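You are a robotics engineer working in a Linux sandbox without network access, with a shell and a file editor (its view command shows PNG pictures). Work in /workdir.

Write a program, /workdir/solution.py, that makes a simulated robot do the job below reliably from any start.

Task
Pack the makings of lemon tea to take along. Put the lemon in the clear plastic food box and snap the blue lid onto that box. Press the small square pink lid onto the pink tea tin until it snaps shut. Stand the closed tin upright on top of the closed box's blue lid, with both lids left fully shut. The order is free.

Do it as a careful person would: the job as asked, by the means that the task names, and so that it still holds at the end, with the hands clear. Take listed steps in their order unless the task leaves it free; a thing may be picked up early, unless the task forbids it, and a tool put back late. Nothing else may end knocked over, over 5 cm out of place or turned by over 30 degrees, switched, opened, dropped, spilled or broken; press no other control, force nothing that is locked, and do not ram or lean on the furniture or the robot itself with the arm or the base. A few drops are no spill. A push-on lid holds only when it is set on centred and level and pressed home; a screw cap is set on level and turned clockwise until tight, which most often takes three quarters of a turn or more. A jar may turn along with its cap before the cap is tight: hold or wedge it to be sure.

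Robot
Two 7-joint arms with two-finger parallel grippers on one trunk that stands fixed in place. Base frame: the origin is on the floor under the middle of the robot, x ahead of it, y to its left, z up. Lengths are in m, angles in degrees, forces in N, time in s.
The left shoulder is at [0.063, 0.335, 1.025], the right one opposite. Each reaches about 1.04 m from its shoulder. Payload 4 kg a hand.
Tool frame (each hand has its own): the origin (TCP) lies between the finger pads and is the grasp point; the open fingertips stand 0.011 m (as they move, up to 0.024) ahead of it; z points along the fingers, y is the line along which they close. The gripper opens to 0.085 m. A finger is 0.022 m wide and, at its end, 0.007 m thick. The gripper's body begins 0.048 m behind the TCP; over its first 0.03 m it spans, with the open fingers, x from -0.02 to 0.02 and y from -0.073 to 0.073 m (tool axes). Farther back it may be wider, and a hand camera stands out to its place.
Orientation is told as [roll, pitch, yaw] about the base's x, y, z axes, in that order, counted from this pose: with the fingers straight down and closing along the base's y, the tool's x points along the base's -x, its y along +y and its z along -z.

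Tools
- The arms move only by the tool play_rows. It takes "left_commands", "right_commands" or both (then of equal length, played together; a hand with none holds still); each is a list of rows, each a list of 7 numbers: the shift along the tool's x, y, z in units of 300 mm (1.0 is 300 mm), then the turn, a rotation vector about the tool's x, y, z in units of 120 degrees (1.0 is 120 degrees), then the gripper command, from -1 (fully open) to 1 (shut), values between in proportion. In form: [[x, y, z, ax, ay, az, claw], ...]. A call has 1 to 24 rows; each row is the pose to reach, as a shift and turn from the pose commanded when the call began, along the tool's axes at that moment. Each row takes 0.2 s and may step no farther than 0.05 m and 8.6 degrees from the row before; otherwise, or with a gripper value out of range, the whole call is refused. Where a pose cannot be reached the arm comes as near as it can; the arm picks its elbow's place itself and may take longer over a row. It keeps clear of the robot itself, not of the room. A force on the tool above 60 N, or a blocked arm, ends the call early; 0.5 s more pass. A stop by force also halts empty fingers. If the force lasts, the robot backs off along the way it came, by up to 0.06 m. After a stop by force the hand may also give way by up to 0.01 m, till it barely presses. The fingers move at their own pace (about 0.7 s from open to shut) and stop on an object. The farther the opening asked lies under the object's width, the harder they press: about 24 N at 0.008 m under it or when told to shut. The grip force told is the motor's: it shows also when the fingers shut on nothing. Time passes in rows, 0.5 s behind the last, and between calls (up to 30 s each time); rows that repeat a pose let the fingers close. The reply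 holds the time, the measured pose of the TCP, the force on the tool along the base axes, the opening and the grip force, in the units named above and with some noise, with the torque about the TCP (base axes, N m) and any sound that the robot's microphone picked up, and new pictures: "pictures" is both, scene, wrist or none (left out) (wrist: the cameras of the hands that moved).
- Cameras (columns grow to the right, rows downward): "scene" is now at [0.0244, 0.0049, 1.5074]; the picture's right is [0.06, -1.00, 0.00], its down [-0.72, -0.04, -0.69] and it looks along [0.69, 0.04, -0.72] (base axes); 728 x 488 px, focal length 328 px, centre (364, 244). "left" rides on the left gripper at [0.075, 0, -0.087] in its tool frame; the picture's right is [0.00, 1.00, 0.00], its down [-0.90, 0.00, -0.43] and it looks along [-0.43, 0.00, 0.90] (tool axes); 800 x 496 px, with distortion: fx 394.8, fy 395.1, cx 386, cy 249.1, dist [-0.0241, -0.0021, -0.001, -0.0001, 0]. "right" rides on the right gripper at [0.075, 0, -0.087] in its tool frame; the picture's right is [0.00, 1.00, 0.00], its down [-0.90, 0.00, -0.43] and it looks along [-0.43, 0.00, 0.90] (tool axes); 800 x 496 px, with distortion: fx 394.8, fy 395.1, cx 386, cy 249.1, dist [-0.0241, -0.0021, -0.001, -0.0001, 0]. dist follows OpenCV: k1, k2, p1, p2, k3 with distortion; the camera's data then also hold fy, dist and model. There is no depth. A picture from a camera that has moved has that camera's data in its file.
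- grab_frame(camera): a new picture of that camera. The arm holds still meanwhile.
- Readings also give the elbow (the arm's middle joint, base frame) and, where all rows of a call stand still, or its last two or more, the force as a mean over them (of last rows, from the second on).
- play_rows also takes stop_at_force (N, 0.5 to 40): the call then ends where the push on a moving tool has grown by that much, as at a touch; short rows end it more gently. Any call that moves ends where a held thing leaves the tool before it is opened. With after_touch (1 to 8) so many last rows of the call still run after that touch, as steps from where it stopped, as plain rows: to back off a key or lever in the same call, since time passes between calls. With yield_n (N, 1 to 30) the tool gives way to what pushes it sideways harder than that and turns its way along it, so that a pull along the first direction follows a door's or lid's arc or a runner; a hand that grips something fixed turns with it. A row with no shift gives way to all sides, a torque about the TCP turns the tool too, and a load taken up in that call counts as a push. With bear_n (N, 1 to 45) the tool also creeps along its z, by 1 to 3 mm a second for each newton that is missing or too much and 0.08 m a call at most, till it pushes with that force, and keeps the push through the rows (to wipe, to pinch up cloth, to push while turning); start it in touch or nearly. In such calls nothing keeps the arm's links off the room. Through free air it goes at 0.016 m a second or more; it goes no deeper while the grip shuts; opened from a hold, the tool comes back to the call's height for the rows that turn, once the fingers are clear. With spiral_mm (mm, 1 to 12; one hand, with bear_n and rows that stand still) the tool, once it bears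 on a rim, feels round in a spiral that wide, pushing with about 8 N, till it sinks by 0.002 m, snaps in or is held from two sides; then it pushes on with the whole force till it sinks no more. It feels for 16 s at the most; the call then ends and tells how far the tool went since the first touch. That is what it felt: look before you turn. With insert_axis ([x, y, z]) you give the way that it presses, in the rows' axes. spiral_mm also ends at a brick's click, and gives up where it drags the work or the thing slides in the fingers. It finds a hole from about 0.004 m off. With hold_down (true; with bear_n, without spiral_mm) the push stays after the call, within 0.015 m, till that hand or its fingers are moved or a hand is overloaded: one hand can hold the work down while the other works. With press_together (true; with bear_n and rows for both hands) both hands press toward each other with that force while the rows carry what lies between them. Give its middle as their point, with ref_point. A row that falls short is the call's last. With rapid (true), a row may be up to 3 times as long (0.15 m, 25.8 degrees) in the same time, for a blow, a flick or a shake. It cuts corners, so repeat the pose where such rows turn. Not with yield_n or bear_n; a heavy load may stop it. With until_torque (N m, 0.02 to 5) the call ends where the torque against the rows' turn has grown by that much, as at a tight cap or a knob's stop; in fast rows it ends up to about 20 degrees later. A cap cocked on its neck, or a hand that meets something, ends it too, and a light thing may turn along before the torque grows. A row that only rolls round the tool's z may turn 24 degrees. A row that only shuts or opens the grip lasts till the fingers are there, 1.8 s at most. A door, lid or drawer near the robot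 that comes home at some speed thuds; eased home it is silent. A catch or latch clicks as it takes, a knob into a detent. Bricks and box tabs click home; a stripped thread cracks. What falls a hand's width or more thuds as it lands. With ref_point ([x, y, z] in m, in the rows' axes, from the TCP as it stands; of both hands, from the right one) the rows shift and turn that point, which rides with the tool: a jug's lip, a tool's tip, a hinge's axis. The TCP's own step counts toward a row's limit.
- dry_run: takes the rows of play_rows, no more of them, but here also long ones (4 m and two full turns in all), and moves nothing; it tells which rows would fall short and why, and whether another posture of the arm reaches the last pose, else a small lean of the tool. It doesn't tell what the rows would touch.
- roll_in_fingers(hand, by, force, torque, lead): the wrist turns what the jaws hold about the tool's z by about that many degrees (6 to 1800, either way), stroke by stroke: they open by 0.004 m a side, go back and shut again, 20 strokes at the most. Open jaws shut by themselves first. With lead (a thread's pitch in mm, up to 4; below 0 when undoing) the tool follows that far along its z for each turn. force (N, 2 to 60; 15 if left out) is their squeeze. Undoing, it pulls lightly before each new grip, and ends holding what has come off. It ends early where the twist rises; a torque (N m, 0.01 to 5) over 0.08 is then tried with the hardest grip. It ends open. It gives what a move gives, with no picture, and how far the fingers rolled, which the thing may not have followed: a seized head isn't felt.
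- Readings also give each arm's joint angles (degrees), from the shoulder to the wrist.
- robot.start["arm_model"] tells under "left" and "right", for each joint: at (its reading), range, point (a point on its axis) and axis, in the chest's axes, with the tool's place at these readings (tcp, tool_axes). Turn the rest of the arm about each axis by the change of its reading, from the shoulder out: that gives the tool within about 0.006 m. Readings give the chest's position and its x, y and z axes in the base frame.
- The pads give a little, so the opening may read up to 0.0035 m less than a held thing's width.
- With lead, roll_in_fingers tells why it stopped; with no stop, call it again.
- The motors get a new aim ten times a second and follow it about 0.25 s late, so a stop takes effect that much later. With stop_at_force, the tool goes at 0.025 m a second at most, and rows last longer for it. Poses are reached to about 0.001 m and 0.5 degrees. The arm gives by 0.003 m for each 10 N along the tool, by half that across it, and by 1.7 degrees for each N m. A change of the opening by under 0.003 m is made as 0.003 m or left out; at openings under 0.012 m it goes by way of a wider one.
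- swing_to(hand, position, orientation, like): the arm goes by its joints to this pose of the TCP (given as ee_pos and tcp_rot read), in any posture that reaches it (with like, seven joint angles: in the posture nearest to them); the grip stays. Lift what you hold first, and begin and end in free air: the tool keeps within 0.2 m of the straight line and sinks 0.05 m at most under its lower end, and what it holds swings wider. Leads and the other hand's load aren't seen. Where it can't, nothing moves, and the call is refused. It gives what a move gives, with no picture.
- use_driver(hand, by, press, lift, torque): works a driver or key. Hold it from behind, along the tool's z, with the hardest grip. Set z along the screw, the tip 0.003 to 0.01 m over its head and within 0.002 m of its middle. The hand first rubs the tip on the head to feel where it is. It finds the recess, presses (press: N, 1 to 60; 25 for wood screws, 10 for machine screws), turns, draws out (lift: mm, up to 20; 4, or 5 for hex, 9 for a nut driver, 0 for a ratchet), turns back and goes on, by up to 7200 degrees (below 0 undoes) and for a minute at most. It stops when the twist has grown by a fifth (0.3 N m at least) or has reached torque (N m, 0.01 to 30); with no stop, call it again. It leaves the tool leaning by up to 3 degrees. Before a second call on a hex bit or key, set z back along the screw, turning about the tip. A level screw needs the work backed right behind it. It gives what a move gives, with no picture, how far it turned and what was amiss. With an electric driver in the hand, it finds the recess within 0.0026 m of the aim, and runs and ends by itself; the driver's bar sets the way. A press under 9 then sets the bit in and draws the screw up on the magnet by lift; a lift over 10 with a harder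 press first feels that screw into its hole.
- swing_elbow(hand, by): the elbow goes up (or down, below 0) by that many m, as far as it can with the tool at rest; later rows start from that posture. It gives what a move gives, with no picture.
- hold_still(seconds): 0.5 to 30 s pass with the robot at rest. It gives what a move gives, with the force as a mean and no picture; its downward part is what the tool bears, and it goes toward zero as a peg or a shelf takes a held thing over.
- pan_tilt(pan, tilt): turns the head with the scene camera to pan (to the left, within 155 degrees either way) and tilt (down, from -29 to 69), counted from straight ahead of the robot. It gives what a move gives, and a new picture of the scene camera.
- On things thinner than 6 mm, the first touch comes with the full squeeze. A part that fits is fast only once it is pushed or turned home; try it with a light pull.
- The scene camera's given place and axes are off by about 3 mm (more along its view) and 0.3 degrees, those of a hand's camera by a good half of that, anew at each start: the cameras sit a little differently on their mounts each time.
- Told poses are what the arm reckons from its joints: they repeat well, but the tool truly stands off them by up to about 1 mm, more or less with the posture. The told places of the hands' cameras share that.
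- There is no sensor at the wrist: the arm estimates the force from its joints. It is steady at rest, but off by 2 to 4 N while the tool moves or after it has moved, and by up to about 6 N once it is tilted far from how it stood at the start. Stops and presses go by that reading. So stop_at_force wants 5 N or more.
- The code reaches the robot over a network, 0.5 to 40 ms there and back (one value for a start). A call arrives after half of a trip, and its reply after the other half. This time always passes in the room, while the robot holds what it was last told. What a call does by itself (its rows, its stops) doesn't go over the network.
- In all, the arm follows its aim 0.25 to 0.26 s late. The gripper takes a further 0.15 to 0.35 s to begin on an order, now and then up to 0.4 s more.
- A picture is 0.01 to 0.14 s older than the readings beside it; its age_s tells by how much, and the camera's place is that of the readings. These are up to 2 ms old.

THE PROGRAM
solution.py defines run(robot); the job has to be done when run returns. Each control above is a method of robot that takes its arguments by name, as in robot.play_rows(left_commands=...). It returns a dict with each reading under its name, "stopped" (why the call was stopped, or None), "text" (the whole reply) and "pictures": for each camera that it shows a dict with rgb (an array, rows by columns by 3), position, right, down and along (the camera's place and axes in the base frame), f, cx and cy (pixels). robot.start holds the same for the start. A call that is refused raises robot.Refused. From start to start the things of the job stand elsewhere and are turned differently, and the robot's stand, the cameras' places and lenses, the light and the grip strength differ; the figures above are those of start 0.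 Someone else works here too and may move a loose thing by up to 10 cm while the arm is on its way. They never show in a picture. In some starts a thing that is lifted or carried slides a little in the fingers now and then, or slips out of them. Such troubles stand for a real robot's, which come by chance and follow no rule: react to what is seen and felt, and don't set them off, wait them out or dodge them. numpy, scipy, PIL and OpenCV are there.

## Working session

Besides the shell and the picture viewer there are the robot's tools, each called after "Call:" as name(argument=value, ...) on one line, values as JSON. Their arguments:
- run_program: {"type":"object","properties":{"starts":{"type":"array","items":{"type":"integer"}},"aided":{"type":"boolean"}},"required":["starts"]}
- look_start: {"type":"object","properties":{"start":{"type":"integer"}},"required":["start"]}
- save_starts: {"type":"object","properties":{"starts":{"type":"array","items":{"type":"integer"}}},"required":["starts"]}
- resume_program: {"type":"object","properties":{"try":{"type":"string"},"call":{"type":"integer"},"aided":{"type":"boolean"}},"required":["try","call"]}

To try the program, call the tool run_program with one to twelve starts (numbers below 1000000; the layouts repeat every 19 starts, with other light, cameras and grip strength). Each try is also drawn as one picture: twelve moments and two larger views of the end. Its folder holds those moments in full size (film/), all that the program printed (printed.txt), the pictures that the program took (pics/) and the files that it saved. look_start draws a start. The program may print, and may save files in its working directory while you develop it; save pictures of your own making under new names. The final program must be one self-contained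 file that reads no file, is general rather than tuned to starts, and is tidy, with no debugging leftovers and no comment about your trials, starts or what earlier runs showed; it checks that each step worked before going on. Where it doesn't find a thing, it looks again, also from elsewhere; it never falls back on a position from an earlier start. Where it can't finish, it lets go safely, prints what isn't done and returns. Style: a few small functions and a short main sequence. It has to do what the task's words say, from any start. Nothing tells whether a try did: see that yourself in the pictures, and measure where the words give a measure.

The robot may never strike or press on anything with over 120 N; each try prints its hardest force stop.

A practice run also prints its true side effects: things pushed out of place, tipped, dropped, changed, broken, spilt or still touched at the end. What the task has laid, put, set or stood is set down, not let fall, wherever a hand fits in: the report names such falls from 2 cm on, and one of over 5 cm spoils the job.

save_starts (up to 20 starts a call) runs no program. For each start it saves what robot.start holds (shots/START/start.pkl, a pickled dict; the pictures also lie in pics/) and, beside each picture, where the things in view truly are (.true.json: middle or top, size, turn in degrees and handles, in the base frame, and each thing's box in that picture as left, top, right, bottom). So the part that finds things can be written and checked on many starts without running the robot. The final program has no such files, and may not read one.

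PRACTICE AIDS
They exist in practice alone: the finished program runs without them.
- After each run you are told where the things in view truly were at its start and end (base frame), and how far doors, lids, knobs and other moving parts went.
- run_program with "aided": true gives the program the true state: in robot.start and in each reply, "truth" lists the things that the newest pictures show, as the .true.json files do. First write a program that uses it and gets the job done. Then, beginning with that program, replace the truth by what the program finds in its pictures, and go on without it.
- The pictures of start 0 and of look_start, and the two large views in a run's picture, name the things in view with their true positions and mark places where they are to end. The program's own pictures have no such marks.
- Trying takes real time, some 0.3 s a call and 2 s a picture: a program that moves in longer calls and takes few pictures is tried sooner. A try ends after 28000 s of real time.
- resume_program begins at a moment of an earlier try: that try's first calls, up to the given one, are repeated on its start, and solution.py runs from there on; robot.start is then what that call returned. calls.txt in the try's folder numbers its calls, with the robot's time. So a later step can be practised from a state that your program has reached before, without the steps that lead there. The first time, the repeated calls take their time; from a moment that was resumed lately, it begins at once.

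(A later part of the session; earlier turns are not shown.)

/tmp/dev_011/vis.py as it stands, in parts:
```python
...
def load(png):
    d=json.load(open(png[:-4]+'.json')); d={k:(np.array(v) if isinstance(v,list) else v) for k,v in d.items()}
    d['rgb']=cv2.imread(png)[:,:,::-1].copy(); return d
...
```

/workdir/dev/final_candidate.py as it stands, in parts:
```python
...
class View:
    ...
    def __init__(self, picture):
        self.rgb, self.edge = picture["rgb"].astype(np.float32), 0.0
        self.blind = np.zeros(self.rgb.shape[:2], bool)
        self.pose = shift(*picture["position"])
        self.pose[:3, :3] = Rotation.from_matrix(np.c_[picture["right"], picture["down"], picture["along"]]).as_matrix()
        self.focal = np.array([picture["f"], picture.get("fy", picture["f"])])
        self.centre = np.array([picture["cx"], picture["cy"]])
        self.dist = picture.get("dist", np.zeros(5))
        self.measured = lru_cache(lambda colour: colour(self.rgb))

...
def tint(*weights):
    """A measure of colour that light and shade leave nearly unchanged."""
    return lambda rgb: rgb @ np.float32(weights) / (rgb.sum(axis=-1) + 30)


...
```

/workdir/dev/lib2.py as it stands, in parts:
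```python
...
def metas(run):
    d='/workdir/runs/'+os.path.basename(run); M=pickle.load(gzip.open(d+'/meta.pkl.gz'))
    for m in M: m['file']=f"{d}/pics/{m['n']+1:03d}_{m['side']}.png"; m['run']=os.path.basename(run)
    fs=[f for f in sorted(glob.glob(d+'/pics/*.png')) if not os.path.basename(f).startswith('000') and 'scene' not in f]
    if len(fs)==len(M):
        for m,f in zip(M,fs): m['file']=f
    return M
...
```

```bash
cd /workdir && cmp solution.py dev/final_candidate.py && cmp solution.py runs/036_start987654/solution.py && echo same; grep -l slipped runs/03[56]_*/printed.txt | wc -l; python - <<'E'
from dev.lib2 import *
tiles=[]
for d in sorted(glob.glob('runs/03[56]_*')):
    fs=sorted(glob.glob(d+'/pics/*.png'))
    pair=[]
    # the close view with the lemon in the box that comes last before the lid goes on, and the end view
    pick=None
    for f in fs[3:]:
        p=load(f); y=tint(1.5,1.5,-3)(p['rgb'].astype(np.float32))[60:330,280:520]
        if p['position'][2]<1.13 and (y>0.9).sum()>4000: pick=f
    a=cv2.imread(pick)[0:400,190:590]
    b=cv2.imread(d+'/film.png')[680:900,230:450]
    t=np.hstack([cv2.resize(a,(180,180),interpolation=cv2.INTER_AREA),cv2.resize(b,(180,180),interpolation=cv2.INTER_AREA)])
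    cv2.putText(t,d.split('start')[1],(3,14),0,0.5,(255,255,255),1); tiles.append(t)
cv2.imwrite('pics/final_ends.png',np.vstack([np.hstack(tiles[i:i+4]) for i in range(0,24,4)]))
E
```

```text
same
5
```

View /workdir/pics/final_ends.png

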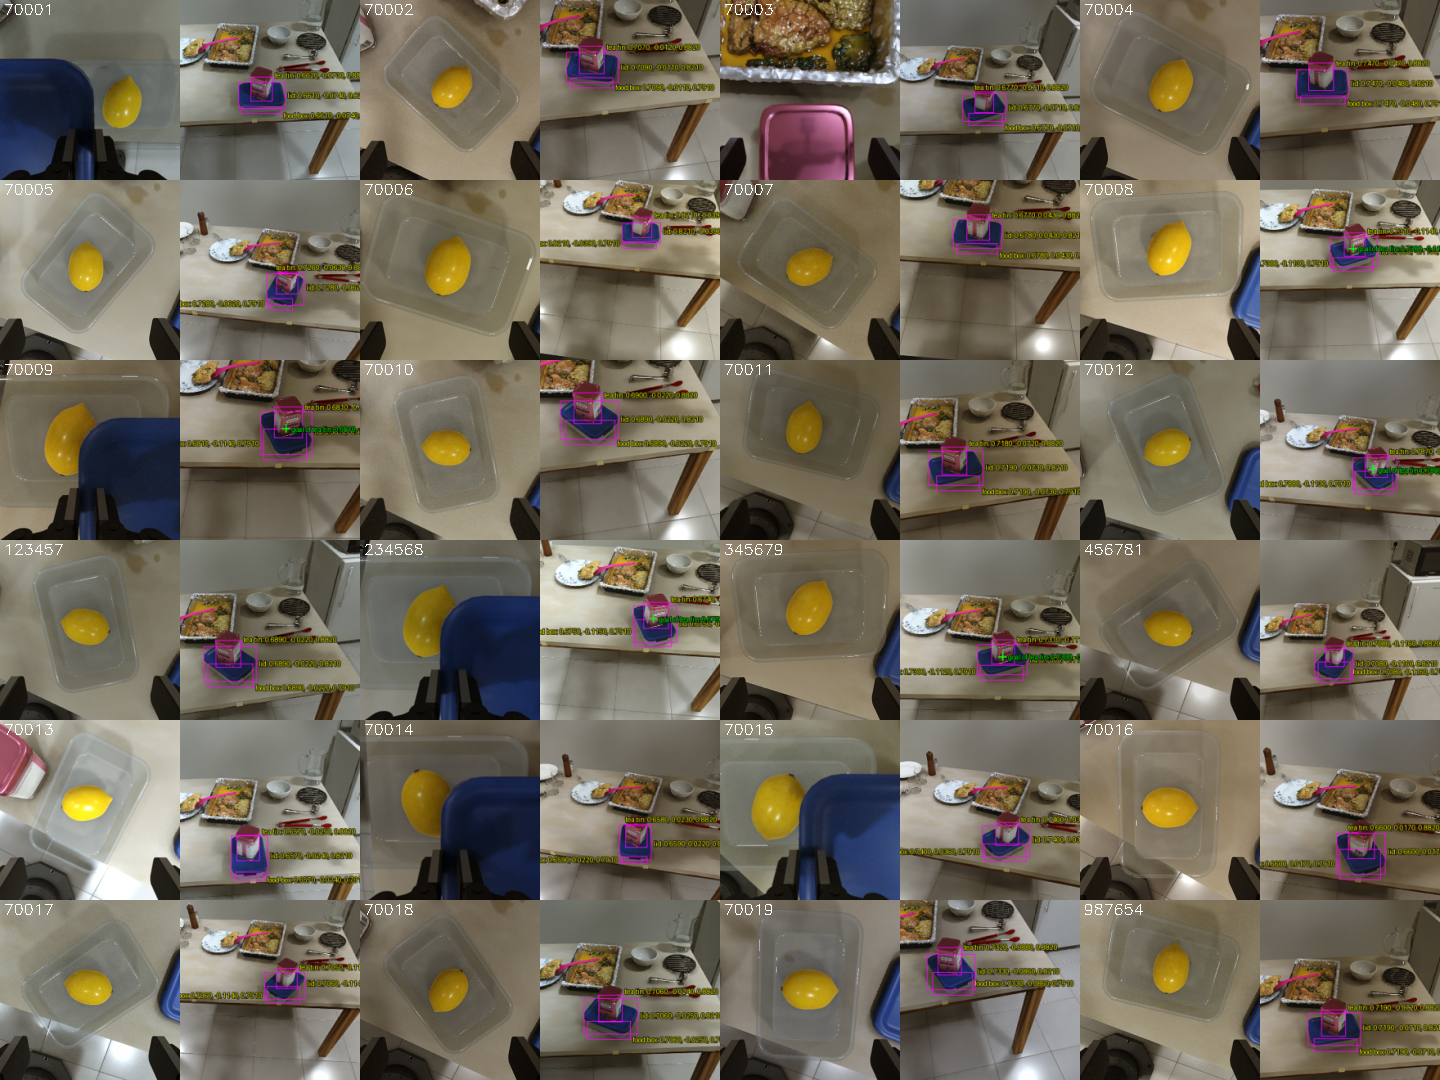

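View /workdir/runs/035_start70003/film.png

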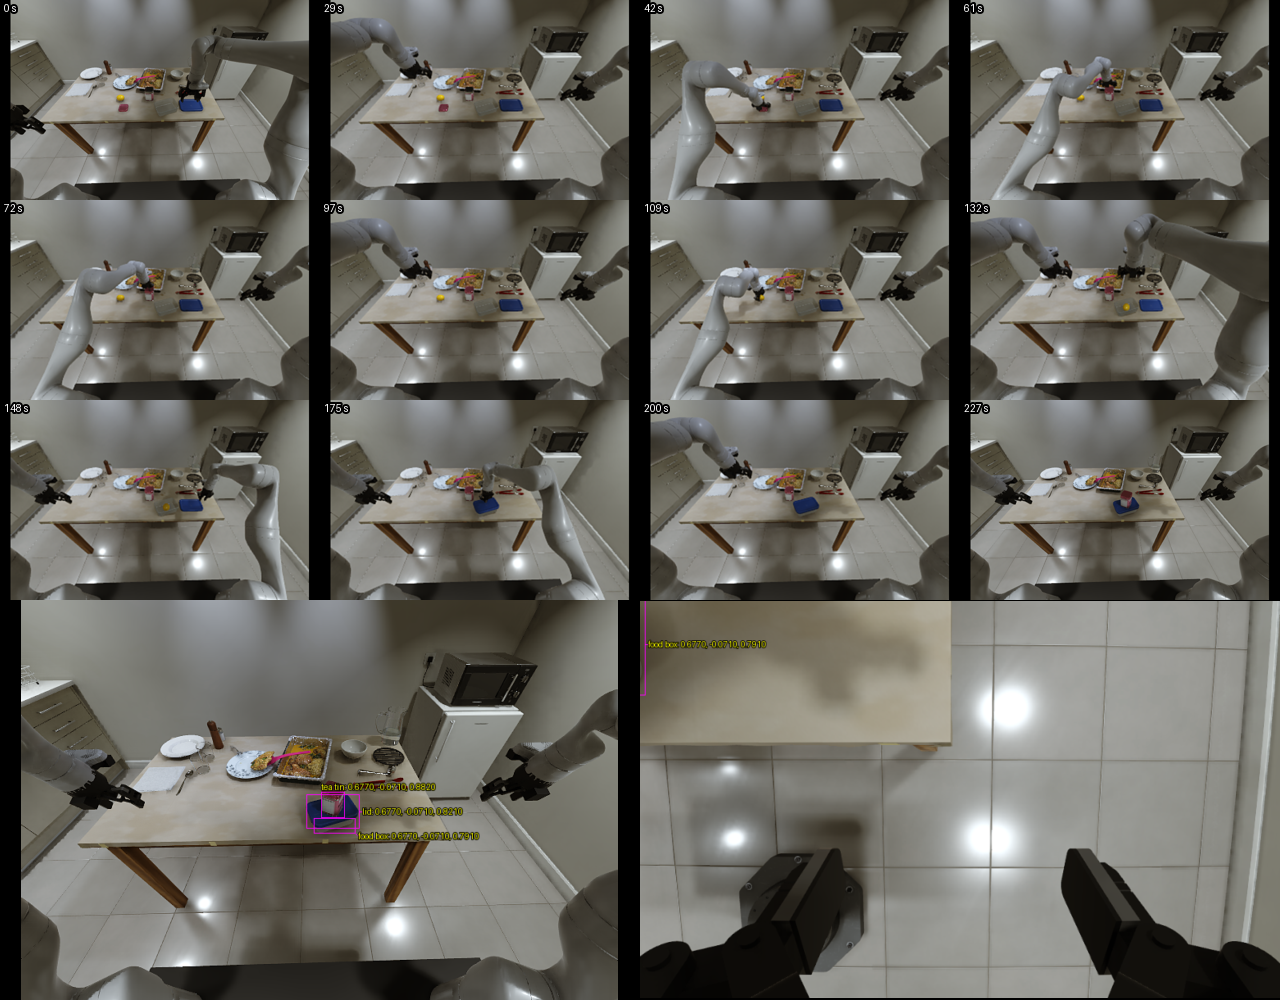

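```bash
cd /workdir && grep -nE "#|print\(|^import|^from" solution.py | cut -c1-150; tail -16 solution.py
```

```text
2:import time
3:from collections import namedtuple
4:from functools import lru_cache, partial
5:from itertools import product
7:import cv2
8:import numpy as np
9:from scipy import ndimage
10:from scipy.spatial.transform import Rotation
12:# Poses are 4 x 4 matrices in m. A thing's frame lies at the middle of its foot, x along its length, z up.
21:RIDGE = 0.012                           # width of the blue lid's raised edge
22:PANEL = {BLUE: 0.013, PINK: 0.018}      # height of a lid's middle over its foot
26:WRIST = 0.3095                          # from the wrist's centre to the TCP
27:REACH = 0.718                           # from the shoulder to the wrist, elbow slightly bent
35:# ---------------------------------------------------------------- geometry
132:# ---------------------------------------------------------------- seeing
185:# What a thing looks like: rings of points whose outermost make its outline, the way the rings run at
186:# each point, and a measure of colour that is about one higher on the thing than beside it.
280:# A fitted pose, the share of its outline that lies on edges in the pictures, and the share that is in sight.
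316:# The heights over the table at which a thing may lie level: on the table, on its seat, on a rim.
344:# ---------------------------------------------------------------- the hands
346:# How far a held thing may shift and turn at the fingertips; y is the line along which they close.
349:SAG = 0.1                               # how far it may sink unseen, as a share of its length
542:# ---------------------------------------------------------------- the steps and the poses for them
573:# A thing goes to its seat: that high over the base's foot, at any multiple of the angle, within the slack (along,
574:# across, up). The fingers come wide, are asked to be tight and stop at the width. A lid and its base become the result.
667:# ---------------------------------------------------------------- finding things
670:# Where the left and the right hand go to look over the table: x, their y, pitch.
741:# ---------------------------------------------------------------- handling things
743:FULL_PRESS = 48                         # N
744:OVERTRAVEL = 0.018                      # the yielding arm has to aim past a surface to feel it
853:    # The arm yields like a spring and counts as blocked if a call ends much deeper, so this call comes back too.
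881:# ---------------------------------------------------------------- the job
917:            print("Setback:", setback)
934:        print("Done:" if done else "Not done:", text)


def run(robot):
    poses, snaps = {}, []
    hands = [Hand(robot, side, poses, snaps) for side in SHOULDER]
    for hand in hands:
        achieve(hand.unwind, tries=2)
    tin_shut = achieve(attempt, hands, SHUT_THE_TIN)
    packed = achieve(attempt, hands, PACK_THE_LEMON)
    box_shut = packed and achieve(attempt, hands, SHUT_THE_BOX)
    stacked = tin_shut and box_shut and achieve(attempt, hands, STACK_THE_TIN)
    for hand, action in product(hands, (put_back, let_go, park)):
        achieve(action, hand, tries=2)
    for done, text in ((tin_shut, "the tin is shut"), (packed, "the lemon is in the box"),
                       (box_shut, "the box is shut"), (stacked, "the tin stands on the box")):
        print("Done:" if done else "Not done:", text)
```

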